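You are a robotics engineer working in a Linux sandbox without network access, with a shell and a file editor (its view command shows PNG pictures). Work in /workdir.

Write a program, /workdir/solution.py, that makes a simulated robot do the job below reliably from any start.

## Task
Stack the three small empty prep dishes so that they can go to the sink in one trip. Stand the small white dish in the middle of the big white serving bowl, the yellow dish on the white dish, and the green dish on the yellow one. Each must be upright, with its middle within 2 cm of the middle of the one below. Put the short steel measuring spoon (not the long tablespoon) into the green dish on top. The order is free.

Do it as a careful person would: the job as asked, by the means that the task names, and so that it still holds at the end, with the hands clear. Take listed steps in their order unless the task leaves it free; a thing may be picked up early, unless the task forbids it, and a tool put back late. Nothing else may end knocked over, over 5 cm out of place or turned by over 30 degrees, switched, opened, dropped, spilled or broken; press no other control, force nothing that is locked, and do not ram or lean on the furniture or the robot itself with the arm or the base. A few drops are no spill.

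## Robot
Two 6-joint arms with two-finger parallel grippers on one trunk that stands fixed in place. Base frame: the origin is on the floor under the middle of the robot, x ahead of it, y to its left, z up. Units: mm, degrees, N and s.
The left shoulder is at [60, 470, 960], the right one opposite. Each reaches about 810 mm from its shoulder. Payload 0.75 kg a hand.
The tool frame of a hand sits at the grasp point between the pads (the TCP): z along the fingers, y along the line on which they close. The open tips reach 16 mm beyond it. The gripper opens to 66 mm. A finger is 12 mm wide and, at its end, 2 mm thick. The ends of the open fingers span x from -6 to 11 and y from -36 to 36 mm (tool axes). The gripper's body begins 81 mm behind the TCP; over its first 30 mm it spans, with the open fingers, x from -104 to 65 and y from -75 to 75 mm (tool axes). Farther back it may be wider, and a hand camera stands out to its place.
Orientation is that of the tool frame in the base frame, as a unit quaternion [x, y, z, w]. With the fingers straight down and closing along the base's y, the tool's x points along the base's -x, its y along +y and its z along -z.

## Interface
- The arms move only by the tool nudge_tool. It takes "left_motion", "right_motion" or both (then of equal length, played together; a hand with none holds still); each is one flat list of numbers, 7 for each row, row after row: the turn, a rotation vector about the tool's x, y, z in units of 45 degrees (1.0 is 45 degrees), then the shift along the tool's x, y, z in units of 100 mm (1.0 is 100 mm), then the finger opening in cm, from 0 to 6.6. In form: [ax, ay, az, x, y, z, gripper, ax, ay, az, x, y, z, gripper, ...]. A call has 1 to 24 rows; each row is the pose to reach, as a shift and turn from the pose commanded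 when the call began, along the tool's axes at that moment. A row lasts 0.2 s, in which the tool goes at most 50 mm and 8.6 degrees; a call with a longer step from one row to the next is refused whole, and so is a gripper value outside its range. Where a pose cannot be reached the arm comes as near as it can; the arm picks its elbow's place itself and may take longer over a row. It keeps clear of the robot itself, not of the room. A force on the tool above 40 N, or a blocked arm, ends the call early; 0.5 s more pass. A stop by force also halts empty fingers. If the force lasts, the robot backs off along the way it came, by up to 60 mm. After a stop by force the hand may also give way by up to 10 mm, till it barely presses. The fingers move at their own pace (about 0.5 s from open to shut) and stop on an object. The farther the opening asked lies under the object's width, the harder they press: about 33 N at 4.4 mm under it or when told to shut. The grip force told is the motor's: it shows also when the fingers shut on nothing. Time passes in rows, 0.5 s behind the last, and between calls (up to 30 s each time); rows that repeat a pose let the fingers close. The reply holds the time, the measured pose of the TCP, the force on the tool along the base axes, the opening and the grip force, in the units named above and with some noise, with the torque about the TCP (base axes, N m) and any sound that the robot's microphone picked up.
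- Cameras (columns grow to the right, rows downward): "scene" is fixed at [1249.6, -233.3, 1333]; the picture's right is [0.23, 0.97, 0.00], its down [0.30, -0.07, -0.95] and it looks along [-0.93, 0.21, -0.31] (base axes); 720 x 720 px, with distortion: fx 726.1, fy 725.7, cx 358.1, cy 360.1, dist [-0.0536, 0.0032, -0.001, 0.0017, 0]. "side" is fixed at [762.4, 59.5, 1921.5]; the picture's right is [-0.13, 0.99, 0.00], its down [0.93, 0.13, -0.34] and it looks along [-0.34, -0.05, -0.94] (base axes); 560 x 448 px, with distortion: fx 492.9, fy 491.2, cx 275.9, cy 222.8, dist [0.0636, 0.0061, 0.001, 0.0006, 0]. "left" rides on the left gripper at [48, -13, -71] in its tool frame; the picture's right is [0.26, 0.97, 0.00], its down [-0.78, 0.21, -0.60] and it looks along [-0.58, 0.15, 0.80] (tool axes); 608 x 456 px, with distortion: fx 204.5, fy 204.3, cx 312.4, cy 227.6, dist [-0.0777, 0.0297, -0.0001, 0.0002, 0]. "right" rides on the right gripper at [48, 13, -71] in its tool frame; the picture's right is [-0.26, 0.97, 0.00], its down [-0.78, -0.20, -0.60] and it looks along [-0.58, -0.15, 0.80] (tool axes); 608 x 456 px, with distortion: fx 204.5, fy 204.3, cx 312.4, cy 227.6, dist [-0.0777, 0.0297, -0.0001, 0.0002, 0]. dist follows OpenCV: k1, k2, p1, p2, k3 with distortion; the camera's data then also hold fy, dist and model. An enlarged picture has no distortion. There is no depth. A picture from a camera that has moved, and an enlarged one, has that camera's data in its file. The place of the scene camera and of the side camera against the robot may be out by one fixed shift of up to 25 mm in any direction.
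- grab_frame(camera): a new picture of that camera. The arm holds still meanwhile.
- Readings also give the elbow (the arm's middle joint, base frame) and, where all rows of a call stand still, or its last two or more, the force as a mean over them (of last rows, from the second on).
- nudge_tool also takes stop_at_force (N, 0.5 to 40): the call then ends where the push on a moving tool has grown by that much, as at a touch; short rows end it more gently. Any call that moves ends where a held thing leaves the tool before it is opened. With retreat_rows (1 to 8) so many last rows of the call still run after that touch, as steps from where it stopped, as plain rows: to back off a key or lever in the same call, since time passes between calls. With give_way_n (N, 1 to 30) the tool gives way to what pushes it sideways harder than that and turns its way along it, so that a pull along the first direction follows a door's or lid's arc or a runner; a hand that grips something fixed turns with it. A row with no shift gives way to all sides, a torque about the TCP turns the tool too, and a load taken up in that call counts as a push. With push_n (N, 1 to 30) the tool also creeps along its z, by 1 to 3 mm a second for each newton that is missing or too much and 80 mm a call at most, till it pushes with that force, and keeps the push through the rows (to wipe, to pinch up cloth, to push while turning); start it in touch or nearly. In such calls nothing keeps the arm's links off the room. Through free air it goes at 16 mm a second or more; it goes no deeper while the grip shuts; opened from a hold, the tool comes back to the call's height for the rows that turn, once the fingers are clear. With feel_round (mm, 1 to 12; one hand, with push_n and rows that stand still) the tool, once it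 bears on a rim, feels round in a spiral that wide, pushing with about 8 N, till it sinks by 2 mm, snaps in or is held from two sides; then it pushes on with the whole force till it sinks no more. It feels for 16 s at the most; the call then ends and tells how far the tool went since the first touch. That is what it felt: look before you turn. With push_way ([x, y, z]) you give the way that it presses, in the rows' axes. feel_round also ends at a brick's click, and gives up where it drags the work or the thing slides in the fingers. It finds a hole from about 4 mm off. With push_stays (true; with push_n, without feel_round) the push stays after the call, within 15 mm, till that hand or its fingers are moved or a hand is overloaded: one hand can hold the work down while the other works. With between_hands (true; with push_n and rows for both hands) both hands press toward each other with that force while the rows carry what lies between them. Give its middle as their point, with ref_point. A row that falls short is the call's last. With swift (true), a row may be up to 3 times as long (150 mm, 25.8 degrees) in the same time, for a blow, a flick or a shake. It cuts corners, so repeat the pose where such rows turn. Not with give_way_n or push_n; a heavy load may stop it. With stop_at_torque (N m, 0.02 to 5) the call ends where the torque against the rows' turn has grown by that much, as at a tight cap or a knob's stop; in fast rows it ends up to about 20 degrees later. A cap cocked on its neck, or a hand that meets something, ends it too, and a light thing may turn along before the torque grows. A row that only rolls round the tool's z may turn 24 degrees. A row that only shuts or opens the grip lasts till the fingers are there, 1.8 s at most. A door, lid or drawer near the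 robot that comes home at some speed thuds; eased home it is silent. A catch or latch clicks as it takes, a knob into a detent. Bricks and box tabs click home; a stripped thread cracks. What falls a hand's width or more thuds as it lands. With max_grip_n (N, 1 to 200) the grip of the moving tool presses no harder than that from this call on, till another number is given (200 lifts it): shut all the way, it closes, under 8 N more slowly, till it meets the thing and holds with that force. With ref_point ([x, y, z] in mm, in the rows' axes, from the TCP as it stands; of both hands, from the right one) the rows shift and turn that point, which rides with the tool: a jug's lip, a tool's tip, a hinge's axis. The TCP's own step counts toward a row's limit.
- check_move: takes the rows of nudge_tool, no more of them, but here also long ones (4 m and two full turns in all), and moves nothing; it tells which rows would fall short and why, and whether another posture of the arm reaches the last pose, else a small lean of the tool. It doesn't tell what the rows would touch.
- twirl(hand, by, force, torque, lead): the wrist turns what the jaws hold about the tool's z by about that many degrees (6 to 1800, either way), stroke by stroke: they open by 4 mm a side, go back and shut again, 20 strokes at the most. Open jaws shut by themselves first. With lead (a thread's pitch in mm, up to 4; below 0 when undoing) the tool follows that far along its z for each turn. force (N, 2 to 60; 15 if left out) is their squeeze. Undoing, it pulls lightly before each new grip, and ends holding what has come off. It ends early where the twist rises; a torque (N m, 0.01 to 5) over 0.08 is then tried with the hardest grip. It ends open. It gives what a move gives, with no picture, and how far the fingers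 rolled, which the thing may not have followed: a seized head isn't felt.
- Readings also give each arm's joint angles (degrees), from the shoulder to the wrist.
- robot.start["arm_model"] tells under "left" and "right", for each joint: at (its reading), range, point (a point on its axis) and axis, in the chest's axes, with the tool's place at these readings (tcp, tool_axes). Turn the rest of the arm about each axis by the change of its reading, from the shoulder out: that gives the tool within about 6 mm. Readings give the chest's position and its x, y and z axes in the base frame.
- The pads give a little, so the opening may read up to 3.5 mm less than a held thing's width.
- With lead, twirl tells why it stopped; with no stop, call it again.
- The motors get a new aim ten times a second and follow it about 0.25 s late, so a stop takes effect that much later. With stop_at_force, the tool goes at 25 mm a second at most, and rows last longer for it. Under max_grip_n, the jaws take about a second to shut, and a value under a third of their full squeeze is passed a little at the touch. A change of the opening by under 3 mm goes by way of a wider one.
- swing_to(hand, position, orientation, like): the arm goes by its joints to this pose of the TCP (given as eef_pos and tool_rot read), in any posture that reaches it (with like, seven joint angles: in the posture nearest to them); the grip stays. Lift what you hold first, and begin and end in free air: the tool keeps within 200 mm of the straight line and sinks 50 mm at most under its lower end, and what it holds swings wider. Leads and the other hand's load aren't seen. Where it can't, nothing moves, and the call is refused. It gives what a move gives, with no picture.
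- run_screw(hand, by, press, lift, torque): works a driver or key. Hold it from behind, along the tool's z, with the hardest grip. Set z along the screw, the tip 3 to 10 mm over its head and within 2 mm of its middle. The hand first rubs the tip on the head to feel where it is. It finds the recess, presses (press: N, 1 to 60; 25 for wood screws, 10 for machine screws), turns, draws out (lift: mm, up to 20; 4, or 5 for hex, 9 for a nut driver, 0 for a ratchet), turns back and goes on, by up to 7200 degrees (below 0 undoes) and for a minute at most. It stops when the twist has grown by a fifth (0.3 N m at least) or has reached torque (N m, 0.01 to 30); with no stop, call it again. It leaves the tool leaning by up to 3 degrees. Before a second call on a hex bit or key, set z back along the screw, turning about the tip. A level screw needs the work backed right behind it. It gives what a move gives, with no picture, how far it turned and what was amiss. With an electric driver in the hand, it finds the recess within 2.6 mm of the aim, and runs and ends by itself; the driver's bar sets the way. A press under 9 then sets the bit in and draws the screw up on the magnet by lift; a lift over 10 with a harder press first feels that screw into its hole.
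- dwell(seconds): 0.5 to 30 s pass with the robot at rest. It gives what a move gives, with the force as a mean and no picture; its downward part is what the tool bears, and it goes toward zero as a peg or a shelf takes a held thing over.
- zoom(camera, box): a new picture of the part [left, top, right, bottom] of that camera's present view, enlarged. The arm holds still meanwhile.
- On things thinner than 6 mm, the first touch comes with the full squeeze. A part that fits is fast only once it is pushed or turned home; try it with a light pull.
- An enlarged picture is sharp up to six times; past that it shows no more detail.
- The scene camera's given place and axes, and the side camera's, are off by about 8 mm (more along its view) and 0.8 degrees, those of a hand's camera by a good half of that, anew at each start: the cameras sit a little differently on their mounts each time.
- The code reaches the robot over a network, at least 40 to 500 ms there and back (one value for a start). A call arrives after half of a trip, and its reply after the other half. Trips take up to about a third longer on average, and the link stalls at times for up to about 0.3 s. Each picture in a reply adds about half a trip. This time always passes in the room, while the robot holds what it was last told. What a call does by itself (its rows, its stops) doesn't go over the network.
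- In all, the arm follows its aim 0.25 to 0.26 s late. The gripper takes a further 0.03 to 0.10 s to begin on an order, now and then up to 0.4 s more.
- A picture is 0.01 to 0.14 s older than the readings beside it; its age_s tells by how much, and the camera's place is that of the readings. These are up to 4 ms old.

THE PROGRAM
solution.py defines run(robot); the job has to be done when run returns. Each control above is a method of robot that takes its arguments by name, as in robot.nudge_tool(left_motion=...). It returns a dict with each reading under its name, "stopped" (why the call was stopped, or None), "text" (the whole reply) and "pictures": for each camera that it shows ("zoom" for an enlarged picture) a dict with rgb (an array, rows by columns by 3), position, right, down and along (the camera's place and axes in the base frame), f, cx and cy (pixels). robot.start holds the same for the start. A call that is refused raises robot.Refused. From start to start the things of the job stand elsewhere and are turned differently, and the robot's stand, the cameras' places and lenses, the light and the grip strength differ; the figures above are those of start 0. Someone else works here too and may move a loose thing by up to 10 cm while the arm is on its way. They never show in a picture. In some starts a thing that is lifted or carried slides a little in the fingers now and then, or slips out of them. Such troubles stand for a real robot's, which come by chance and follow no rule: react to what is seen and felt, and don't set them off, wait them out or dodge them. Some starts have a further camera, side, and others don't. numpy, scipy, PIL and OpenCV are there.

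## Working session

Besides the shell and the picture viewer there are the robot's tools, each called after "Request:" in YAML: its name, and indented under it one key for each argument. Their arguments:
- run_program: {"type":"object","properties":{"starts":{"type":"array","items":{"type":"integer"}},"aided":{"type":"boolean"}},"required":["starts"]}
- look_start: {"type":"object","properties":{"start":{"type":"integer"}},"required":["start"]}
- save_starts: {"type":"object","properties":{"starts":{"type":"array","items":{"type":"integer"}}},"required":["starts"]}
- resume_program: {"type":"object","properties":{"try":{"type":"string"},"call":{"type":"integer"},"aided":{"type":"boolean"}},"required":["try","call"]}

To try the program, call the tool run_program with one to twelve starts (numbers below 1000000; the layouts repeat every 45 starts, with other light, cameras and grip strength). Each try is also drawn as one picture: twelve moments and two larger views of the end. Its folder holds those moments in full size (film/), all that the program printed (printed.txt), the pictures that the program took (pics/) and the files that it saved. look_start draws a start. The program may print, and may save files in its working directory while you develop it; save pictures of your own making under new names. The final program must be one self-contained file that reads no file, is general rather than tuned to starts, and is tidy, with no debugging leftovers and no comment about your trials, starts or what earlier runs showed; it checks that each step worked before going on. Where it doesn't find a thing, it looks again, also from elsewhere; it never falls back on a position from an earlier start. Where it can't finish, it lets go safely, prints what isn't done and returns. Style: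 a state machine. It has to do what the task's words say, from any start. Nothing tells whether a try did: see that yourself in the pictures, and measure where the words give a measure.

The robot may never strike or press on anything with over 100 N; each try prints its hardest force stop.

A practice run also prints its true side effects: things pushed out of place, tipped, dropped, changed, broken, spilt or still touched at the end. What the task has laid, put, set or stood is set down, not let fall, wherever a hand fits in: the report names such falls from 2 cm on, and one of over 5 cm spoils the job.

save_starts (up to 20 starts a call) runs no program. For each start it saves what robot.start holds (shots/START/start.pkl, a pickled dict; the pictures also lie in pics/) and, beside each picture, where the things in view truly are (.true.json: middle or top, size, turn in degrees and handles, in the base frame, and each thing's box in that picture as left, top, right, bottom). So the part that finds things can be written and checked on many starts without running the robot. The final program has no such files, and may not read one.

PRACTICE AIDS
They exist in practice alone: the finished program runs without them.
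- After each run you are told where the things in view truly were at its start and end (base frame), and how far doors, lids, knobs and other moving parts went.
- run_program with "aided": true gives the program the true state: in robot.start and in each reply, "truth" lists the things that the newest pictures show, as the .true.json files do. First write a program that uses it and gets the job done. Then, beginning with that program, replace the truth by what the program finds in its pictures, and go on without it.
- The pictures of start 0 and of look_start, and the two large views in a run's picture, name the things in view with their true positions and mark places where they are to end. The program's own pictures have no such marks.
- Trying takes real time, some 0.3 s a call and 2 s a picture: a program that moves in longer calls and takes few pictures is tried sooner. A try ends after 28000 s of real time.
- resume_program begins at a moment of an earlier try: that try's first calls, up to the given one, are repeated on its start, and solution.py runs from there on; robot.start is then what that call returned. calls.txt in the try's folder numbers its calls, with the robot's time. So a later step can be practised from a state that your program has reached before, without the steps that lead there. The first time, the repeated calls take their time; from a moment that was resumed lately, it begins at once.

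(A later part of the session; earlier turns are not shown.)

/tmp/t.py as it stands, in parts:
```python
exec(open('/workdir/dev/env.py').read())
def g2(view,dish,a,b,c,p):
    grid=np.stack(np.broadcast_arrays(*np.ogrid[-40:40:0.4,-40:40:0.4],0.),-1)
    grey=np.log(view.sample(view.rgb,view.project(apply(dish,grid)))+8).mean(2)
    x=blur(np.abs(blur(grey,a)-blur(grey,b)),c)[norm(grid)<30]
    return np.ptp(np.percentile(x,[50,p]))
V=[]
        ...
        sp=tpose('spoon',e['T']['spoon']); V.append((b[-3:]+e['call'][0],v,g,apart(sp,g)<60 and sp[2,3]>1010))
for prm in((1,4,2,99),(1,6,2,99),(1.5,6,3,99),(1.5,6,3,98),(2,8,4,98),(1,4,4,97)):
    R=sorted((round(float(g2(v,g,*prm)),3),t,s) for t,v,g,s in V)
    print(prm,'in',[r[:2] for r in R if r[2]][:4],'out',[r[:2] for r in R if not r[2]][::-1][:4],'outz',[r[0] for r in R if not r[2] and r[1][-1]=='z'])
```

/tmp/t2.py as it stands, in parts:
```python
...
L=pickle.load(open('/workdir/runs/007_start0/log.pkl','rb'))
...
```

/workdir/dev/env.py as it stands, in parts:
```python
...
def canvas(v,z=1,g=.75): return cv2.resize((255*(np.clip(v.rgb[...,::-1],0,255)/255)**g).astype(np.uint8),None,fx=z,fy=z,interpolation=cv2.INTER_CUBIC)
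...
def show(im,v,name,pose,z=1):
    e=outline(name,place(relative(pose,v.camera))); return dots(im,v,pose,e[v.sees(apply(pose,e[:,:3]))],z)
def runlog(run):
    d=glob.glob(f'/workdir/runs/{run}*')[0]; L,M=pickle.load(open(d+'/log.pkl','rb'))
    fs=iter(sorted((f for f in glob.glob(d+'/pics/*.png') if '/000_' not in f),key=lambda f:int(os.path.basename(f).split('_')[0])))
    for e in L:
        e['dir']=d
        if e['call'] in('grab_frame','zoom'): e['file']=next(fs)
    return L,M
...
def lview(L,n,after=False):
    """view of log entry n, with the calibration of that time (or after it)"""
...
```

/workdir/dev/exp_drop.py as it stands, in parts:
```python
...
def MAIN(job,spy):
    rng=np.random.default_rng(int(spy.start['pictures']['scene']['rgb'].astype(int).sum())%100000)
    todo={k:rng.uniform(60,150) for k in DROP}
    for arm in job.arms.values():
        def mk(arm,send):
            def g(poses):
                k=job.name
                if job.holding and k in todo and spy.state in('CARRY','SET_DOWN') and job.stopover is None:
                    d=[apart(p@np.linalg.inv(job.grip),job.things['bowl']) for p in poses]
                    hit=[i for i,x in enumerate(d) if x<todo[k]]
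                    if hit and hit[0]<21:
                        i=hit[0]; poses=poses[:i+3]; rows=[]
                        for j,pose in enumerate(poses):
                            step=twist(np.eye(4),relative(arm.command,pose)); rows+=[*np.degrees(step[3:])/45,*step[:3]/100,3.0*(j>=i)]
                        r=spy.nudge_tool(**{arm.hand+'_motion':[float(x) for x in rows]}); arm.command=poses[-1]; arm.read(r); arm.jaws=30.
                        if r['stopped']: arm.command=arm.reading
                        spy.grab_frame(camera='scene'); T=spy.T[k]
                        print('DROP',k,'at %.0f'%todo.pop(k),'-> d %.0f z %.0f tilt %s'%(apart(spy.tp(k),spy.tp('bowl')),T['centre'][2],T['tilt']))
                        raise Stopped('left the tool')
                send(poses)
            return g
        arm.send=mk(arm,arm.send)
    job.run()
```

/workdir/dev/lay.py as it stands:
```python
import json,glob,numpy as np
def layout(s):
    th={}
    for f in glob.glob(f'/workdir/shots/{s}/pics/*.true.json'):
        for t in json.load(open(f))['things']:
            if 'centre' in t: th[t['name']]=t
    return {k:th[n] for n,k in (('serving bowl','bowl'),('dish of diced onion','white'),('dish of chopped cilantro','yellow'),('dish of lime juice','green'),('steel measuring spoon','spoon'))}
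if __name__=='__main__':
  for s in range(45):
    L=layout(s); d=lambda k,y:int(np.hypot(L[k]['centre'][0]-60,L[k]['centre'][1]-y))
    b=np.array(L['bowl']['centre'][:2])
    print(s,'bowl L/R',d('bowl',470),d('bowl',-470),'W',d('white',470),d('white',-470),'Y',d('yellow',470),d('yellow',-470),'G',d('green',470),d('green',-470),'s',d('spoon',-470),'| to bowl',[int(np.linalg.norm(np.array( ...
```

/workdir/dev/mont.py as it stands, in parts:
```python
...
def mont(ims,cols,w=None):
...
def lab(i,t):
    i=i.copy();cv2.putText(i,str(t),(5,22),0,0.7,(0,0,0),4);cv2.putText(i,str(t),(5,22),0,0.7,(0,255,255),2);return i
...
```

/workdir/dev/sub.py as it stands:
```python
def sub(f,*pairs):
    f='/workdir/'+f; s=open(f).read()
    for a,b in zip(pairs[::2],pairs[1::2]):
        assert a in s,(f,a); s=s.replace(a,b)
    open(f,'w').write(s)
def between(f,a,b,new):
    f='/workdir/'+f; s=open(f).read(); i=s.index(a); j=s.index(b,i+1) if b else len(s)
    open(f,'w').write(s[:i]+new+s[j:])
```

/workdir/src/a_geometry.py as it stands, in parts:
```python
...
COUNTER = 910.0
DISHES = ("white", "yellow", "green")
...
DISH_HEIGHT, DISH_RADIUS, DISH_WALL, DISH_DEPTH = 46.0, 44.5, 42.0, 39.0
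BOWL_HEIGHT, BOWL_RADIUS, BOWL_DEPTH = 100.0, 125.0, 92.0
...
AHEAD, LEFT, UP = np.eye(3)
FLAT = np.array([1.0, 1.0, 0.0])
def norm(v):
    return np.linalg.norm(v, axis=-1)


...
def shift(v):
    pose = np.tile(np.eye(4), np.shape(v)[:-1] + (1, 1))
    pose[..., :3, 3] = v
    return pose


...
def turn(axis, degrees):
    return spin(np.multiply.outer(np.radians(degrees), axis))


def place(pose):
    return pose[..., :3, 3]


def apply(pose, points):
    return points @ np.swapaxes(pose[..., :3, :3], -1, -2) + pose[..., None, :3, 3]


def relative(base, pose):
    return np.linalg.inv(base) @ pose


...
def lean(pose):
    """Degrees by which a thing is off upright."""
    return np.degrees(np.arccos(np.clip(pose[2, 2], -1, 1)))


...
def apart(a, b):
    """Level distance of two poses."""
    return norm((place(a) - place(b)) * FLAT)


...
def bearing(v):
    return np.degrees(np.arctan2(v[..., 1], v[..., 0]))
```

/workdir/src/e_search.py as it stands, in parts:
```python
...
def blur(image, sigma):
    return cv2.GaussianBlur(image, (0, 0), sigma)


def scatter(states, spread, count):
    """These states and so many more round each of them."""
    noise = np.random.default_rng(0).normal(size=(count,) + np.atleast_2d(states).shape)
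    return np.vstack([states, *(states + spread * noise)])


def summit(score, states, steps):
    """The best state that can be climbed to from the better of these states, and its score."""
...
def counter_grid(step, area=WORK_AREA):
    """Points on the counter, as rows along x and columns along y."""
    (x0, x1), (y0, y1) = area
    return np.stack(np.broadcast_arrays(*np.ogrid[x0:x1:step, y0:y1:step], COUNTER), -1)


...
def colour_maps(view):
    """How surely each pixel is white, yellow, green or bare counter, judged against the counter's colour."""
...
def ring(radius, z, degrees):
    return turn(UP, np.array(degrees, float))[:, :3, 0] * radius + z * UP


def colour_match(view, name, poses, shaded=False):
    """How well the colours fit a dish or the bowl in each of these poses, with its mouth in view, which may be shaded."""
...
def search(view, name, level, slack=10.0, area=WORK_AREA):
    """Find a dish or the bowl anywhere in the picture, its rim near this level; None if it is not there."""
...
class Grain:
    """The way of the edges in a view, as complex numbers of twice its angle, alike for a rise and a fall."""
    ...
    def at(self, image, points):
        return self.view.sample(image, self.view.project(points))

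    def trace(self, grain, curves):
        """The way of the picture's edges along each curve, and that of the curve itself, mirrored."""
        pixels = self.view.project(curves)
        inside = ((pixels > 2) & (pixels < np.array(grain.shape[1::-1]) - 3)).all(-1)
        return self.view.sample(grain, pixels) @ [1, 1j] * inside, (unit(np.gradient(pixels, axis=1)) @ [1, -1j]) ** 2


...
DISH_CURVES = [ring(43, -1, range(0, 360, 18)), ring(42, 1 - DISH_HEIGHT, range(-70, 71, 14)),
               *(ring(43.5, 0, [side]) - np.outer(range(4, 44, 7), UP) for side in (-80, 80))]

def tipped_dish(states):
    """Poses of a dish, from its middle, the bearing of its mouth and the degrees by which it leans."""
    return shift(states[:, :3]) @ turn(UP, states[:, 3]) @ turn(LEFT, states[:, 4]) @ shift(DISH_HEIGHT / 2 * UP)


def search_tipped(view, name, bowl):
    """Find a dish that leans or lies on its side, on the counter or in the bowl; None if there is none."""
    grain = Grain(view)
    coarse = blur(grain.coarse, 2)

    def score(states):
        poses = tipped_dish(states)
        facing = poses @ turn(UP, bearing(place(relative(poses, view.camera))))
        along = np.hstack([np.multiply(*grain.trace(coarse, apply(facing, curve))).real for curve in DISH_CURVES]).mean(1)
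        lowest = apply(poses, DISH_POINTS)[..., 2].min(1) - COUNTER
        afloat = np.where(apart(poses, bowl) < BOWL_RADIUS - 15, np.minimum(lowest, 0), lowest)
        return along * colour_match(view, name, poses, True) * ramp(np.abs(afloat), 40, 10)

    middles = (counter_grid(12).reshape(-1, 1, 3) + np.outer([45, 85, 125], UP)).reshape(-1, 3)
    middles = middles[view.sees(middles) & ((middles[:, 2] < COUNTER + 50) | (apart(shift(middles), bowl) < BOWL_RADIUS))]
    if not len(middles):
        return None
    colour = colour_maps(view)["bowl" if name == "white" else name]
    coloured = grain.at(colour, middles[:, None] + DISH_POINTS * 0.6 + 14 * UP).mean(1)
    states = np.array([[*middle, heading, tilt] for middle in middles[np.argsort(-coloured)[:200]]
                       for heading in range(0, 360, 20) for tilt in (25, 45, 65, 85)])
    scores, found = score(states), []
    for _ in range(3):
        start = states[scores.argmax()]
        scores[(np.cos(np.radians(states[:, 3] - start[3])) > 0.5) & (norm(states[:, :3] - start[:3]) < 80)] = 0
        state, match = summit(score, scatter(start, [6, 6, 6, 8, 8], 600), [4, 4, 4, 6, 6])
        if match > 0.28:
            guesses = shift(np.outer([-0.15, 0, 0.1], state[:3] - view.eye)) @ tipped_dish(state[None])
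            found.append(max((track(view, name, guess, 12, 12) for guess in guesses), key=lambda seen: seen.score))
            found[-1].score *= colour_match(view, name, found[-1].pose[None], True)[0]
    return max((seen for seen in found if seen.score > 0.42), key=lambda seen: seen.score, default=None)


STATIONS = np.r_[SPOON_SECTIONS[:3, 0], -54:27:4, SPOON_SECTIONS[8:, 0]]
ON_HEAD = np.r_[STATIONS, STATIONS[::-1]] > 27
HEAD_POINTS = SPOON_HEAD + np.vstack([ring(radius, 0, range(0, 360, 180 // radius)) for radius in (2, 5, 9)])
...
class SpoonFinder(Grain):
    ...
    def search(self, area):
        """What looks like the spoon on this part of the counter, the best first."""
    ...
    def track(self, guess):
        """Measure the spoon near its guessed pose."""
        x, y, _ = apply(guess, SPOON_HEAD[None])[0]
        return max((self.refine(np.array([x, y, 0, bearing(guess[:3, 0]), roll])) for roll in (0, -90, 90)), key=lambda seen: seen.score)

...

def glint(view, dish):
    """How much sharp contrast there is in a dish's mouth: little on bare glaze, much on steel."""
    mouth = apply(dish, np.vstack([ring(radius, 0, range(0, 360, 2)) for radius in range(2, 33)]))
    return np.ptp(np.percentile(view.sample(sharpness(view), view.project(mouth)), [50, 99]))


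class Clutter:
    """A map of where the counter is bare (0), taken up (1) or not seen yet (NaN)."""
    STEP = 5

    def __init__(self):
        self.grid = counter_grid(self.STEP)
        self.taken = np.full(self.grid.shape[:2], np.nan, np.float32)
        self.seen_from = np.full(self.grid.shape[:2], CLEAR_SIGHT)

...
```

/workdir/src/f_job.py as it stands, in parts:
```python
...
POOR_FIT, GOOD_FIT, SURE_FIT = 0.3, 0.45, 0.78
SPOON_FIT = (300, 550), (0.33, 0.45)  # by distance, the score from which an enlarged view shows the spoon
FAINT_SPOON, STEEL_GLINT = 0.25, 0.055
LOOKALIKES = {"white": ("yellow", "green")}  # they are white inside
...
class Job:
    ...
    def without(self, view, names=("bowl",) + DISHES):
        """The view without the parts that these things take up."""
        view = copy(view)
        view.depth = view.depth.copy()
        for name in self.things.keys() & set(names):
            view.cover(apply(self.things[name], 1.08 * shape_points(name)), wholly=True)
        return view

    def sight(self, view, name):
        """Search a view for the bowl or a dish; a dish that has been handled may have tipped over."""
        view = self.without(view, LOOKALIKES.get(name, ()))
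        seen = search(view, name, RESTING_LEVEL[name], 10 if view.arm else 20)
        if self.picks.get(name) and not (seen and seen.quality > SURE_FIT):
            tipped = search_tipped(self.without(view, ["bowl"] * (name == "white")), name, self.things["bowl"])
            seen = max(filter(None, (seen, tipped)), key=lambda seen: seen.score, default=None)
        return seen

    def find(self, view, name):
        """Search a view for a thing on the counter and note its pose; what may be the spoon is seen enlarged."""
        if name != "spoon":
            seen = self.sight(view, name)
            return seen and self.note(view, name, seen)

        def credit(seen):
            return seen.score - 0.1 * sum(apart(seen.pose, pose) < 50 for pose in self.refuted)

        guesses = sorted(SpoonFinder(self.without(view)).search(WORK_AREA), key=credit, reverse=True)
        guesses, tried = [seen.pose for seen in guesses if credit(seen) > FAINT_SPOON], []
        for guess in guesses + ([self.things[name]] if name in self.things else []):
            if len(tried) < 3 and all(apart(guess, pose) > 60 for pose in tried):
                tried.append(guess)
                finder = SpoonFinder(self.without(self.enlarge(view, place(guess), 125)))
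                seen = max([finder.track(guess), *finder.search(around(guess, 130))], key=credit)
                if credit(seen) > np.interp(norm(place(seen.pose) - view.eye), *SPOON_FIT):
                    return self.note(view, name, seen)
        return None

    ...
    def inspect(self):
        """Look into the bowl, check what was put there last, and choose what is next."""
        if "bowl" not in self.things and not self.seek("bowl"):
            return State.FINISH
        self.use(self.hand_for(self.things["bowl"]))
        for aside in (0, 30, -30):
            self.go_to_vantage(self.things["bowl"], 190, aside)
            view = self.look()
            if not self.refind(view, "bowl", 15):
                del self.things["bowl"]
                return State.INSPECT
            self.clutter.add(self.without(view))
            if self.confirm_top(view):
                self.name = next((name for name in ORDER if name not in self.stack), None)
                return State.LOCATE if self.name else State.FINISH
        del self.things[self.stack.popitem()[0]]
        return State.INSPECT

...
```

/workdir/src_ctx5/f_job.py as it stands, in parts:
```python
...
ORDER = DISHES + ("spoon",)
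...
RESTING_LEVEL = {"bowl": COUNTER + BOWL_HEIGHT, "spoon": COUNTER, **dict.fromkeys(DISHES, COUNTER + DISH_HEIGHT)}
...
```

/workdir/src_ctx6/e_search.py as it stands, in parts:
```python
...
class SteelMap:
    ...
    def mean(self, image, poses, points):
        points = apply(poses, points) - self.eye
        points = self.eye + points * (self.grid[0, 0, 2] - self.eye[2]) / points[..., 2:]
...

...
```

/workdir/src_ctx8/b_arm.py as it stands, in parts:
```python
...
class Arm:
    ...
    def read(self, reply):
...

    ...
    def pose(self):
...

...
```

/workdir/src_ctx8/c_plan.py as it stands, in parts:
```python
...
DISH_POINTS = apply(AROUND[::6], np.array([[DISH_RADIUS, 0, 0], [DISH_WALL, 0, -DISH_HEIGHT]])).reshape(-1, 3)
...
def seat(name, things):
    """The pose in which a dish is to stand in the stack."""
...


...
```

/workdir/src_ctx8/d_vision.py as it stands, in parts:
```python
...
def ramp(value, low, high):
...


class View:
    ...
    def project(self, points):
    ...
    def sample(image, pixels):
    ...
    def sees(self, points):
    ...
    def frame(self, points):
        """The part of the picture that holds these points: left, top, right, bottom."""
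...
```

```bash
cd /workdir; export OMP_NUM_THREADS=1; cat > /tmp/p.py <<'E'
exec(open('/workdir/dev/sub.py').read())
F='src/e_search.py'
between(F,"def glint(","class Clutter",'''def glint(view, dish):
    """How much sharp contrast there is in a dish's mouth: little on bare glaze, much on steel."""
    grid = np.stack(np.broadcast_arrays(*np.ogrid[-40:40:0.4, -40:40:0.4], 0.0), -1)
    grey = np.log(view.sample(view.rgb, view.project(apply(dish, grid))) + 8).mean(2)
    contrast = blur(np.abs(blur(grey, 1.5) - blur(grey, 6)), 3)
    return np.ptp(np.percentile(contrast[norm(grid) < 30], [50, 98]))


''')
between(F,"def tipped_dish(","STATIONS =",'''def tipped_dish(states):
    """Poses of a dish, from its middle, the bearing of its mouth and the degrees by which it leans."""
    return shift(states[:, :3]) @ turn(UP, states[:, 3]) @ turn(LEFT, states[:, 4]) @ shift(DISH_HEIGHT / 2 * UP)


def fit_fallen(view, name, middles, tilts, credit):
    """The best outline of a dish round these middles, its score weighed by the credit given to each pose."""
    grain = Grain(view)
    coarse = blur(grain.coarse, 2)

    def score(states):
        poses = tipped_dish(states)
        facing = poses @ turn(UP, bearing(place(relative(poses, view.camera))))
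        along = [np.multiply(*grain.trace(coarse, apply(facing, curve))).real for curve in DISH_CURVES]
        return np.hstack(along).mean(1) * credit(poses)

    states = np.array([[*middle, heading, tilt] for middle, heading, tilt in product(middles, range(0, 360, 20), tilts)])
    scores, found = score(states), []
    for _ in range(3):
        start = states[scores.argmax()]
        scores[(np.cos(np.radians(states[:, 3] - start[3])) > 0.5) & (norm(states[:, :3] - start[:3]) < 80)] = 0
        state, _ = summit(score, scatter(start, [6, 6, 6, 8, 8], 600), [4, 4, 4, 6, 6])
        guesses = shift(np.outer([-0.15, 0, 0.1], state[:3] - view.eye)) @ tipped_dish(state[None])
        found.append(max((track(view, name, guess, 12, 12) for guess in guesses), key=lambda seen: seen.score))
        found[-1].score *= credit(found[-1].pose[None])[0]
        found[-1].match = _
    return max(found, key=lambda seen: seen.score)


def footing(poses):
    """The height of each dish's lowest point over the counter."""
    return apply(poses, DISH_POINTS)[..., 2].min(1) - COUNTER


def search_tipped(view, name, bowl):
    """Find a dish that leans or lies on its side, on the counter or in the bowl; None if there is none."""
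    def credit(poses):
        afloat = np.where(apart(poses, bowl) < BOWL_RADIUS - 15, np.minimum(footing(poses), 0), footing(poses))
        return colour_match(view, name, poses, True) * ramp(np.abs(afloat), 40, 10)

    middles = (counter_grid(12).reshape(-1, 1, 3) + np.outer([45, 85, 125], UP)).reshape(-1, 3)
    middles = middles[view.sees(middles) & ((middles[:, 2] < COUNTER + 50) | (apart(shift(middles), bowl) < BOWL_RADIUS))]
    if not len(middles):
        return None
    colour = colour_maps(view)["bowl" if name == "white" else name]
    coloured = view.sample(colour, view.project(middles[:, None] + DISH_POINTS * 0.6 + 14 * UP)).mean(1)
    seen = fit_fallen(view, name, middles[np.argsort(-coloured)[:200]], (25, 45, 65, 85), credit)
    return seen if seen.score > 0.42 else None


def search_bowl(view, bowl):
    """Find the white dish in the white bowl, where only its edges tell it; None if it is not there."""
    def credit(poses):
        return ramp(np.abs(footing(poses) - 10), 25, 10) * ramp(apart(poses, bowl), 85, 70)

    floor = place(bowl) - BOWL_DEPTH * UP
    if not view.sees(floor[None]).all() or (view.eye - floor)[2] < norm((view.eye - floor) * FLAT):
        return None
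    middles = floor + np.mgrid[-36:37:12, -36:37:12, 25:46:20].reshape(3, -1).T
    seen = fit_fallen(view, "white", middles, (0, 30, 60, 85), credit)
    return seen if seen.score > 0.1 else None


''')
sub('src/f_job.py',"FAINT_SPOON, STEEL_GLINT = 0.25, 0.055","FAINT_SPOON, STEEL_GLINT = 0.25, 0.085")
E
python /tmp/p.py; cat > dev/tbowl.py <<'E'
exec(open('/workdir/dev/env.py').read())
from multiprocessing import Pool
def job(a):
    run,n=a; L,M=runlog(run); e=L[n-1]; v=lview(L,n,True); T=e['T']['white']; c=np.array(T['centre']); b=L[n]['things']['bowl']
    s=search_bowl(v,b); inside=apart(shift(c),b)<80
    l,t,r,bb=v.frame(place(b)-50*UP+ring(100,0,range(0,360,30))); im=canvas(v,3)
    if s: show(im,v,'white',s.pose,3)
    return inside,s.score if s else 0,lab(cv2.resize(im[3*t:3*bb,3*l:3*r],(300,300)),'%s %d %.2f'%(run[-3:],n,s.score if s else 0)),'%s %d %s %s'%(run[-3:],n,inside,s and 'm%.2f q%.2f s%.2f err %.0f lean %.0f/%d'%(s.match,s.quality,s.score,norm(apply(s.pose,-23*UP[None])[0]-c),lean(s.pose),T['tilt']))
A=[]
for d in sorted(glob.glob('/workdir/runs/02[456]*')):
    run=os.path.basename(d); L,M=runlog(run)
    A+=[(run,e['n']) for e in L if e['call']=='grab_frame' and e['state']=='INSPECT' and e['name'] in(None,'white')][:3 if run[:3]=='026' else 1]
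with Pool(2) as p: R=p.map(job,A)
R.sort(key=lambda r:(not r[0],-r[1]))
P=[r for r in R if r[0]]; N=[r for r in R if not r[0]]
for r in P+N[:6]: print(r[3])
print(len(N)); cv2.imwrite('/tmp/g.png',mont([r[2] for r in P+N[:4]],6))
E
python dev/tbowl.py
```

```text
214 28 True m0.67 q0.88 s0.79 err 11 lean 1/0
215 47 True m0.69 q0.88 s0.78 err 9 lean 1/0
219 72 True m0.64 q0.80 s0.73 err 7 lean 1/0
220 51 True m0.55 q0.76 s0.68 err 11 lean 0/0
213 34 True m0.43 q0.48 s0.37 err 13 lean 2/180
217 36 True m0.33 q0.38 s0.33 err 13 lean 36/87
218 28 True m0.27 q0.29 s0.14 err 22 lean 26/87
213 8 False m0.25 q0.39 s0.35 err 244 lean 2/0
220 9 False m0.25 q0.35 s0.30 err 235 lean 7/0
197 8 False m0.26 q0.35 s0.30 err 286 lean 37/0
198 11 False m0.31 q0.33 s0.29 err 301 lean 29/0
211 9 False m0.25 q0.34 s0.29 err 251 lean 45/0
200 8 False m0.35 q0.33 s0.28 err 326 lean 33/0
33
```

View /tmp/g.png

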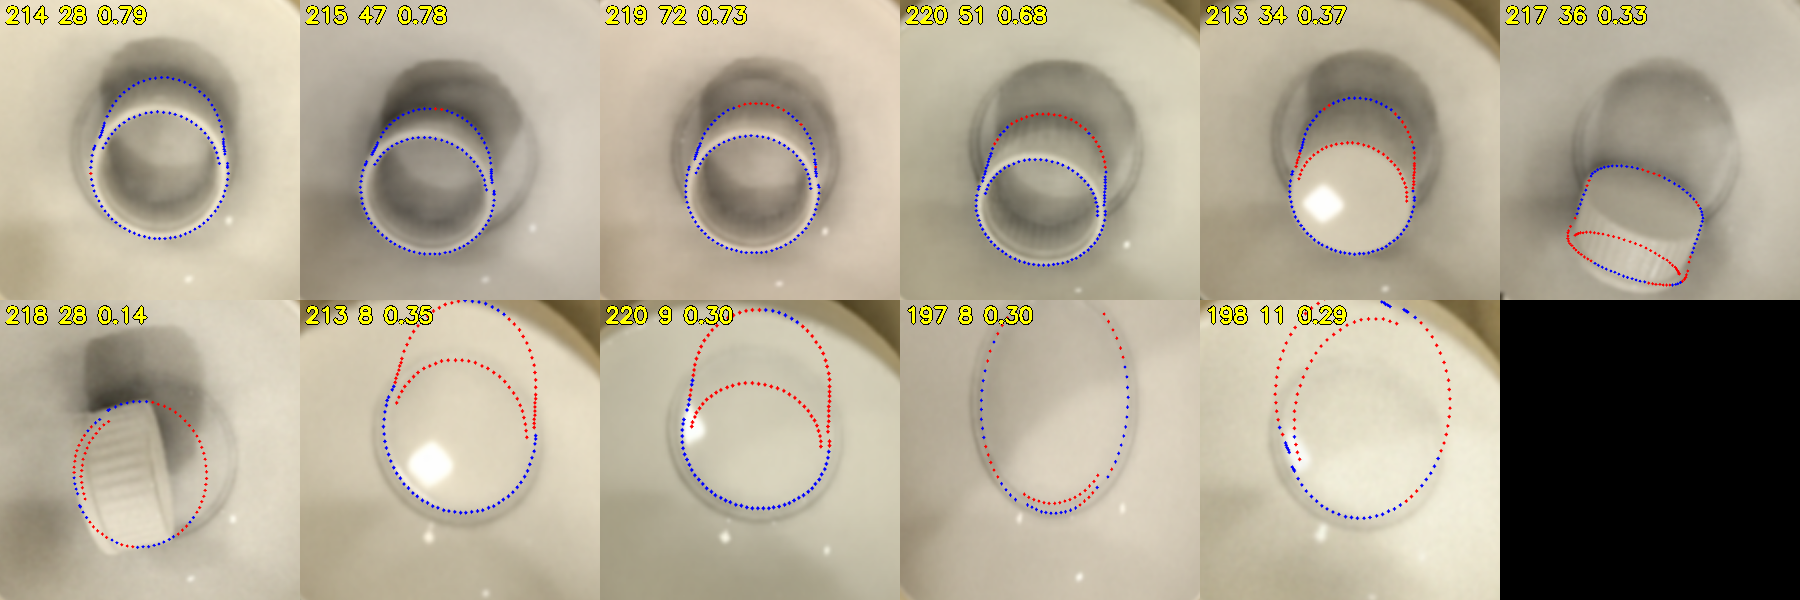

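```bash
cd /workdir; export OMP_NUM_THREADS=1; python - <<'E'
s=open('/tmp/t.py').read()
s=s.replace("def g2(view,dish,a,b,c,p):","def g2(view,dish,a,b,c,p,top):").replace("    x=blur(","    grey=np.minimum(grey,np.percentile(grey[norm(grid)<30],top))\n    x=blur(")
s=s.replace("((1,4,2,99),(1,6,2,99),(1.5,6,3,99),(1.5,6,3,98),(2,8,4,98),(1,4,4,97))","((1.5,6,3,98,100),(1.5,6,3,98,85),(1.5,6,3,98,70),(1,4,3,98,80))")
s=s.replace(",'outz',[r[0] for r in R if not r[2] and r[1][-1]=='z']","")
s=s.replace("for prm in","L,M=runlog('026_start213'); v=lview(L,8,True); V.append(('HIGHLIGHT',v,shift(place(L[8]['things']['bowl'])-92*UP+[8,-5,0]),False))\nfor prm in")
open('/tmp/t2.py','w').write(s)
E
python /tmp/t2.py; cat > /tmp/t3.py <<'E'
exec(open('/workdir/dev/env.py').read())
R=[]
for d in sorted(glob.glob('/workdir/runs/02[0456]*')):
    run=os.path.basename(d); L,M=runlog(run)
    for e in [e for e in L if e['call']=='grab_frame' and e['state']=='INSPECT' and e['name'] in(None,'white')][:3 if run[:3]=='026' else 1]:
        v=lview(L,e['n'],True); b=L[e['n']]['things']['bowl']; c=np.array(e['T']['white']['centre'])
        s=track(v,'white',seat('white',{'bowl':b}),20,4); R.append((round(s.score,2),round(s.quality,2),run[-3:],bool(apart(shift(c),b)<80),e['T']['white']['tilt']))
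print([tuple(map(str,r)) for r in sorted(R)[::-1][:10]],len(R))
E
python /tmp/t3.py
```

```text
(1.5, 6, 3, 98, 100) in [(0.132, '211z'), (0.136, '182z'), (0.136, '209z'), (0.143, '190z')] out [(0.052, '202g'), (0.051, '170z'), (0.049, '191g'), (0.048, '112g')]
(1.5, 6, 3, 98, 85) in [(0.064, '219z'), (0.066, '194z'), (0.069, '154z'), (0.07, '201z')] out [(0.053, '202g'), (0.053, '170z'), (0.05, '112g'), (0.049, '191g')]
(1.5, 6, 3, 98, 70) in [(0.061, '194z'), (0.062, '171z'), (0.063, '208z'), (0.063, '219z')] out [(0.058, '135z'), (0.054, '202g'), (0.053, '170z'), (0.05, '191g')]
(1, 4, 3, 98, 80) in [(0.044, '219z'), (0.047, '194z'), (0.05, '135z'), (0.05, '201z')] out [(0.043, '170z'), (0.034, '198z'), (0.034, '167z'), (0.033, '198z')]
[('0.79', '0.88', '215', 'True', '0'), ('0.79', '0.88', '214', 'True', '0'), ('0.73', '0.8', '219', 'True', '0'), ('0.69', '0.76', '220', 'True', '0'), ('0.43', '0.48', '213', 'True', '180'), ('0.38', '0.47', '200', 'False', '0'), ('0.31', '0.4', '187', 'False', '0'), ('0.31', '0.39', '213', 'False', '0'), ('0.3', '0.36', '197', 'False', '0'), ('0.28', '0.33', '220', 'False', '0')] 52
```

```bash
cd /workdir; export OMP_NUM_THREADS=1; cat > /tmp/p.py <<'E'
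exec(open('/workdir/dev/sub.py').read())
F='src/e_search.py'
between(F,"def fit_fallen(","STATIONS =",'''def search_tipped(view, name, bowl):
    """Find a dish that leans or lies on its side, on the counter or in the bowl; None if there is none."""
    grain = Grain(view)
    coarse = blur(grain.coarse, 2)

    def score(states):
        poses = tipped_dish(states)
        facing = poses @ turn(UP, bearing(place(relative(poses, view.camera))))
        along = np.hstack([np.multiply(*grain.trace(coarse, apply(facing, curve))).real for curve in DISH_CURVES]).mean(1)
        lowest = apply(poses, DISH_POINTS)[..., 2].min(1) - COUNTER
        afloat = np.where(apart(poses, bowl) < BOWL_RADIUS - 15, np.minimum(lowest, 0), lowest)
        return along * colour_match(view, name, poses, True) * ramp(np.abs(afloat), 40, 10)

    middles = (counter_grid(12).reshape(-1, 1, 3) + np.outer([45, 85, 125], UP)).reshape(-1, 3)
    middles = middles[view.sees(middles) & ((middles[:, 2] < COUNTER + 50) | (apart(shift(middles), bowl) < BOWL_RADIUS))]
    if not len(middles):
        return None
    colour = colour_maps(view)["bowl" if name == "white" else name]
    middles = middles[np.argsort(-grain.at(colour, middles[:, None] + DISH_POINTS * 0.6 + 14 * UP).mean(1))[:200]]
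    states = np.array([[*middle, heading, tilt] for middle, heading, tilt in product(middles, range(0, 360, 20), (25, 45, 65, 85))])
    scores, found = score(states), []
    for _ in range(3):
        start = states[scores.argmax()]
        scores[(np.cos(np.radians(states[:, 3] - start[3])) > 0.5) & (norm(states[:, :3] - start[:3]) < 80)] = 0
        state, match = summit(score, scatter(start, [6, 6, 6, 8, 8], 600), [4, 4, 4, 6, 6])
        if match > 0.28:
            guesses = shift(np.outer([-0.15, 0, 0.1], state[:3] - view.eye)) @ tipped_dish(state[None])
            found.append(max((track(view, name, guess, 12, 12) for guess in guesses), key=lambda seen: seen.score))
            found[-1].score *= colour_match(view, name, found[-1].pose[None], True)[0]
    return max((seen for seen in found if seen.score > 0.42), key=lambda seen: seen.score, default=None)


''')
F='src/f_job.py'
between(F,"    def sight(","    def find(",'''    def sight(self, view, name):
        """Search a view for the bowl or a dish; a dish that has been handled may have fallen."""
        view = self.without(view, LOOKALIKES.get(name, ()))
        seen = search(view, name, RESTING_LEVEL[name], 10 if view.arm else 20)
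        if self.picks.get(name) and not (seen and seen.quality > SURE_FIT):
            seen = max(filter(None, (seen, self.sight_fallen(view, name))), key=lambda seen: seen.score, default=None)
        return seen

    def sight_fallen(self, view, name):
        """Search for a dish that has tipped over or dropped into the bowl, where only its edges tell the white one."""
        if name == "white":
            seen, view = track(view, name, seat(name, self.things), 20), self.without(view, ["bowl"])
            if seen.score > 0.55:
                return seen
        return search_tipped(view, name, self.things["bowl"])

''')
sub(F,'''                self.name = next((name for name in ORDER if name not in self.stack), None)
''','''                self.name = next((name for name in ORDER if name not in self.stack), None)
                if self.name in DISHES and self.picks[self.name]:
                    self.find(view, self.name)
''')
E
python /tmp/p.py; rm dev/tbowl.py; sed -i 's/todo={k:rng.uniform(60,150) for k in DROP}/todo={k:rng.uniform(70,150) for k in DROP}/; s/^DROP=.*/DROP=DISHES/' dev/exp_drop.py; sh dev/build.sh dev exp_drop; sh dev/o.sh 026_start216 | grep -B12 -A3 "TEXT.*FORCE" | cut -c1-170
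```

```text
15 m white q0.82 s0.74 err [-0.6 0.3 0.1] [-3.2 1.3 -0.6]
17 m white q0.72 s0.65 err [ 0. 0.8 -0. ] [-3. 1.5 -0.6]
17 t37 APPROACH white left -> GRASP open 30.0 [409.0, 299.0, 933.0] tilt 0
20 held True open 4.3 tip [ 2.1 40.5 -16.8] tilt 19 err [-0.7 -0.3 -0.3] [-0.7 -2.5] 3
20 t41 GRASP white left -> CARRY open 4.3 [411.0, 302.0, 951.0] tilt 3
26 t52 RECOVER white left -> INSPECT open 30.4 [401.0, 139.0, 955.0] tilt 76
28 refind bowl q0.89 s0.75 err [-0.9 4.2 -1.1] [-1.1 1.2 -1.2]
28 t54 INSPECT white left -> LOCATE open 66.0 [401.0, 139.0, 955.0] tilt 76
30 refind white q0.60 s0.53 err [ 5.8 -12.9 -24.2] tilt [-13.3 0. ] [-1.1 1.2 -1.2]
30 t59 LOCATE white left -> PLAN open 66.0 [401.0, 139.0, 955.0] tilt 76
30 t59 PLAN white left -> APPROACH open 66.0 [401.0, 139.0, 955.0] tilt 76 tilt 16 tip [ 2.6 -42. -18. ] stop None
34 m white MISS 
36 TEXT row 3 (left hand): FORCE [370.0, 150.5, 1011.1] [-5.8, 2.9, -3.3] []
40 t82 RECOVER white left -> INSPECT open 30.0 [401.0, 138.0, 955.0] tilt 76
43 refind bowl q0.85 s0.72 err [ 0.6 4. -0.2] [-0.1 1.2 -1.5]
43 t89 INSPECT white left -> LOCATE open 66.0 [401.0, 138.0, 955.0] tilt 76
```

Request:
run_program:
  starts: [214,215,221,222,223,224,225,226]
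  aided: true

```text
start 214: the program ran to its end; ended at 391 s after 207 calls; force stops 0; side effects: herb dish was dropped, not set down; juice dish was dropped, not set down; picture: runs/027_start214/film.png
truly, at the start (base frame, mm): dish of diced onion middle [323.0, 292.0, 933.0], turned 125.0 degrees; serving bowl top [385.0, 24.0, 918.0], turned 175.0 degrees; dish of chopped cilantro middle [593.0, 220.0, 933.0], turned -24.0 degrees; dish of lime juice middle [469.0, -240.0, 933.0], turned 59.0 degrees; steel measuring spoon middle [294.0, -281.0, 919.0], turned 120.0 degrees; serving bowl middle [385.0, 24.0, 960.0], turned 175.0 degrees
truly, at the end (base frame, mm): dish of diced onion middle [386.0, 25.0, 941.0], turned 107.0 degrees; serving bowl top [385.0, 24.0, 918.0], turned 175.0 degrees; dish of chopped cilantro middle [380.0, 31.0, 987.0], turned -27.0 degrees; dish of lime juice middle [374.0, 36.0, 1033.0], turned -163.0 degrees; steel measuring spoon middle [399.0, 58.0, 1047.0], turned -139.0 degrees; potato masher middle [560.0, 428.0, 940.0], turned -90.0 degrees
truly, parts that move: third worktop cupboard drawer slides from 0 (shut) to 340 (open) mm: 0 at the start, 0 to 0 on the way, 0 at the end; fourth worktop cupboard drawer slides from 0 (shut) to 340 (open) mm: 0 at the start, 0 to 0 on the way, 0 at the end
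DROP white at 82 -> d 15 z 941 tilt 0
CARRY: left the tool
CARRY: stopped in row 9 (left hand): the held thing left the tool; the commanded pose is now the measured one
DROP yellow at 145 -> d 173 z 933 tilt 0
CARRY: left the tool
DROP green at 93 -> d 152 z 954 tilt 87
CARRY: left the tool
The dishes are stacked and the spoon is in the green one.

start 215: the program ran to its end; ended at 195 s after 69 calls; force stops 0; side effects: onion dish tipped; onion dish was dropped, not set down; picture: runs/027_start215/film.png
truly, at the start (base frame, mm): dish of diced onion middle [391.0, 425.0, 933.0], turned 112.0 degrees; serving bowl top [410.0, 105.0, 918.0], turned -90.0 degrees; dish of chopped cilantro middle [604.0, 311.0, 933.0], turned -62.0 degrees; dish of lime juice middle [614.0, -165.0, 933.0], turned -156.0 degrees; steel measuring spoon middle [463.0, -132.0, 919.0], turned -2.0 degrees; serving bowl middle [410.0, 105.0, 960.0], turned -90.0 degrees
truly, at the end (base frame, mm): dish of diced onion middle [416.0, 89.0, 962.0], turned 14.0 degrees; serving bowl top [410.0, 105.0, 918.0], turned -90.0 degrees; dish of chopped cilantro middle [604.0, 311.0, 933.0], turned -62.0 degrees; dish of lime juice middle [614.0, -165.0, 933.0], turned -156.0 degrees; steel measuring spoon middle [463.0, -132.0, 919.0], turned -2.0 degrees; potato masher middle [560.0, 525.0, 940.0], turned -90.0 degrees
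DROP white at 83 -> d 17 z 962 tilt 87
CARRY: left the tool
The white is not to be seen.
Not in place: white, yellow, green, spoon

start 221: the program ran to its end; ended at 659 s after 302 calls; force stops 0; side effects: none; picture: runs/027_start221/film.png
truly, at the start (base frame, mm): dish of diced onion middle [409.0, 322.0, 933.0], turned 102.0 degrees; serving bowl top [410.0, -32.0, 918.0], turned -90.0 degrees; dish of chopped cilantro middle [602.0, 180.0, 933.0], turned 173.0 degrees; dish of lime juice middle [497.0, -254.0, 933.0], turned 46.0 degrees; steel measuring spoon middle [381.0, -245.0, 919.0], turned 85.0 degrees; serving bowl middle [410.0, -32.0, 960.0], turned -90.0 degrees
truly, at the end (base frame, mm): dish of diced onion middle [409.0, -17.0, 941.0], turned 67.0 degrees; serving bowl top [410.0, -32.0, 918.0], turned -90.0 degrees; dish of chopped cilantro middle [405.0, -12.0, 987.0], turned 162.0 degrees; dish of lime juice middle [402.0, -6.0, 1033.0], turned 17.0 degrees; steel measuring spoon middle [423.0, 18.0, 1047.0], turned -136.0 degrees; potato masher middle [560.0, 388.0, 940.0], turned -90.0 degrees
truly, parts that move: fourth worktop cupboard drawer slides from 0 (shut) to 340 (open) mm: 0 at the start, 0 to 0 on the way, 0 at the end
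DROP white at 86 -> d 8 z 941 tilt 0
CARRY: left the tool
DROP yellow at 137 -> d 166 z 933 tilt 0
CARRY: left the tool
DROP green at 70 -> d 72 z 982 tilt 44
CARRY: left the tool
The dishes are stacked and the spoon is in the green one.

start 222: the program ran to its end; ended at 258 s after 93 calls; force stops 0; side effects: herb dish tipped; herb dish was dropped, not set down; picture: runs/027_start222/film.png
truly, at the start (base frame, mm): dish of diced onion middle [442.0, 239.0, 933.0], turned 100.0 degrees; serving bowl top [410.0, -42.0, 918.0], turned -90.0 degrees; dish of chopped cilantro middle [568.0, 172.0, 933.0], turned -116.0 degrees; dish of lime juice middle [652.0, -178.0, 933.0], turned 65.0 degrees; steel measuring spoon middle [472.0, -291.0, 919.0], turned 72.0 degrees; serving bowl middle [410.0, -42.0, 960.0], turned -90.0 degrees
truly, at the end (base frame, mm): dish of diced onion middle [409.0, -40.0, 941.0], turned 113.0 degrees; serving bowl top [410.0, -42.0, 918.0], turned -90.0 degrees; dish of chopped cilantro middle [500.0, 93.0, 954.0], turned 156.0 degrees; dish of lime juice middle [652.0, -178.0, 933.0], turned 65.0 degrees; steel measuring spoon middle [472.0, -291.0, 919.0], turned 72.0 degrees; potato masher middle [560.0, 378.0, 940.0], turned -90.0 degrees
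DROP white at 75 -> d 6 z 941 tilt 0
CARRY: left the tool
DROP yellow at 143 -> d 162 z 954 tilt 87
CARRY: left the tool
No way is free to bring the yellow to its place.
No way is free to bring the yellow to its place.
No way is free to bring the yellow to its place.
Not in place: yellow, green, spoon

start 223: the program ran to its end; ended at 690 s after 343 calls; force stops 0; side effects: none; picture: runs/027_start223/film.png
truly, at the start (base frame, mm): dish of diced onion middle [453.0, 335.0, 933.0], turned -68.0 degrees; serving bowl top [434.0, 11.0, 918.0], turned 9.0 degrees; dish of chopped cilantro middle [588.0, 236.0, 933.0], turned -78.0 degrees; dish of lime juice middle [683.0, -193.0, 933.0], turned 118.0 degrees; steel measuring spoon middle [438.0, -287.0, 919.0], turned -65.0 degrees; serving bowl middle [434.0, 11.0, 960.0], turned 9.0 degrees
truly, at the end (base frame, mm): dish of diced onion middle [431.0, 10.0, 941.0], turned -115.0 degrees; serving bowl top [434.0, 10.0, 918.0], turned 9.0 degrees; dish of chopped cilantro middle [424.0, 15.0, 987.0], turned 150.0 degrees; dish of lime juice middle [417.0, 19.0, 1033.0], turned 4.0 degrees; steel measuring spoon middle [447.0, 30.0, 1047.0], turned -139.0 degrees
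truly, parts that move: second worktop cupboard drawer slides from 0 (shut) to 340 (open) mm: 0 at the start, 0 to 0 on the way, 0 at the end; third worktop cupboard drawer slides from 0 (shut) to 340 (open) mm: 0 at the start, 0 to 0 on the way, 0 at the end
DROP white at 142 -> d 165 z 933 tilt 0
CARRY: left the tool
CARRY: stopped in row 8 (left hand): the held thing left the tool; the commanded pose is now the measured one
CARRY: stopped in row 9 (left hand): the held thing left the tool; the commanded pose is now the measured one
DROP yellow at 126 -> d 162 z 956 tilt 61
CARRY: left the tool
DROP green at 72 -> d 81 z 992 tilt 58
CARRY: left the tool
CARRY: stopped in row 7 (left hand): the held thing left the tool; the commanded pose is now the measured one
The dishes are stacked and the spoon is in the green one.

start 224: the program ran to its end; ended at 385 s after 189 calls; force stops 0; side effects: none; picture: runs/027_start224/film.png
truly, at the start (base frame, mm): dish of diced onion middle [345.0, 244.0, 933.0], turned 27.0 degrees; serving bowl top [472.0, 0.0, 918.0], turned -90.0 degrees; dish of chopped cilantro middle [619.0, 219.0, 933.0], turned -81.0 degrees; dish of lime juice middle [514.0, -193.0, 933.0], turned 100.0 degrees; steel measuring spoon middle [342.0, -206.0, 919.0], turned -94.0 degrees; serving bowl middle [472.0, 0.0, 960.0], turned -90.0 degrees
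truly, at the end (base frame, mm): dish of diced onion middle [477.0, 0.0, 941.0], turned 34.0 degrees; serving bowl top [472.0, 1.0, 918.0], turned -90.0 degrees; dish of chopped cilantro middle [470.0, 6.0, 987.0], turned -154.0 degrees; dish of lime juice middle [462.0, 10.0, 1033.0], turned 178.0 degrees; steel measuring spoon middle [480.0, 32.0, 1047.0], turned -128.0 degrees
DROP white at 144 -> d 162 z 933 tilt 0
CARRY: left the tool
DROP yellow at 120 -> d 163 z 955 tilt 76
CARRY: left the tool
DROP green at 126 -> d 162 z 957 tilt 63
CARRY: left the tool
The dishes are stacked and the spoon is in the green one.

start 225: the program ran to its end; ended at 646 s after 290 calls; force stops 0; side effects: onion dish tipped; juice dish tipped; juice dish was dropped, not set down; picture: runs/027_start225/film.png
truly, at the start (base frame, mm): dish of diced onion middle [354.0, 303.0, 933.0], turned 103.0 degrees; serving bowl top [460.0, -18.0, 918.0], turned -90.0 degrees; dish of chopped cilantro middle [704.0, 138.0, 933.0], turned -153.0 degrees; dish of lime juice middle [592.0, -230.0, 933.0], turned -88.0 degrees; steel measuring spoon middle [504.0, -345.0, 919.0], turned 178.0 degrees; serving bowl middle [460.0, -18.0, 960.0], turned -90.0 degrees
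truly, at the end (base frame, mm): dish of diced onion middle [447.0, -33.0, 967.0], turned 46.0 degrees; serving bowl top [481.0, -9.0, 918.0], turned -85.0 degrees; dish of chopped cilantro middle [433.0, -214.0, 933.0], turned 164.0 degrees; dish of lime juice middle [518.0, 2.0, 964.0], turned -35.0 degrees; steel measuring spoon middle [504.0, -345.0, 919.0], turned 178.0 degrees
truly, parts that move: third worktop cupboard drawer slides from 0 (shut) to 340 (open) mm: 0 at the start, 0 to 0 on the way, 0 at the end; second worktop cupboard drawer slides from 0 (shut) to 340 (open) mm: 0 at the start, 0 to 0 on the way, 0 at the end
DROP white at 137 -> d 158 z 933 tilt 0
CARRY: left the tool
DROP yellow at 73 -> d 73 z 983 tilt 47
CARRY: left the tool
DROP green at 86 -> d 74 z 993 tilt 47
CARRY: left the tool
The white is not to be seen.
Not in place: white, yellow, green, spoon

start 226: the program ran to its end; ended at 389 s after 179 calls; force stops 0; side effects: juice dish tipped; juice dish was dropped, not set down; picture: runs/027_start226/film.png
truly, at the start (base frame, mm): dish of diced onion middle [313.0, 249.0, 933.0], turned 34.0 degrees; serving bowl top [454.0, -13.0, 918.0], turned 71.0 degrees; dish of chopped cilantro middle [445.0, 227.0, 933.0], turned 98.0 degrees; dish of lime juice middle [501.0, -251.0, 933.0], turned -83.0 degrees; steel measuring spoon middle [324.0, -299.0, 919.0], turned 180.0 degrees; serving bowl middle [454.0, -13.0, 960.0], turned 71.0 degrees; potato masher middle [560.0, 360.0, 940.0], turned -90.0 degrees
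truly, at the end (base frame, mm): dish of diced onion middle [454.0, -15.0, 941.0], turned -128.0 degrees; serving bowl top [455.0, -13.0, 918.0], turned 71.0 degrees; dish of chopped cilantro middle [448.0, -9.0, 987.0], turned 114.0 degrees; dish of lime juice middle [495.0, -193.0, 954.0], turned -151.0 degrees; steel measuring spoon middle [324.0, -299.0, 919.0], turned 180.0 degrees; potato masher middle [560.0, 360.0, 940.0], turned -90.0 degrees
truly, parts that move: second worktop cupboard drawer slides from 0 (shut) to 340 (open) mm: 0 at the start, 0 to 0 on the way, 0 at the end; third worktop cupboard drawer slides from 0 (shut) to 340 (open) mm: 0 at the start, 0 to 0 on the way, 0 at the end
DROP white at 143 -> d 162 z 956 tilt 59
CARRY: left the tool
CARRY: stopped in row 8 (left hand): the held thing left the tool; the commanded pose is now the measured one
CARRY: stopped in row 9 (left hand): the held thing left the tool; the commanded pose is now the measured one
DROP yellow at 142 -> d 176 z 933 tilt 0
CARRY: left the tool
DROP green at 134 -> d 184 z 954 tilt 87
CARRY: left the tool
No way is free to bring the green to its place.
No way is free to bring the green to its place.
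No way is free to bring the green to its place.
Not in place: green, spoon
```

```bash
cd /workdir && sh dev/build.sh && wc -l solution.py src/*.py && cat dev/build.sh && ls
```

```text
  1735 solution.py
   117 src/a_geometry.py
   225 src/b_arm.py
   230 src/c_plan.py
   210 src/d_vision.py
   306 src/e_search.py
   647 src/f_job.py
  3470 total
cd /workdir; cat src/[a-f]_*.py > solution.py
if [ "$1" = dev ]; then cat dev/hook.py >> solution.py; [ -n "$2" ] && cat dev/$2.py >> solution.py; fi
python -c "import solution"
dev
pics
runs
shots
solution.py
src
src_ctx2
src_ctx5
src_ctx6
src_ctx7
src_ctx8
start0
```

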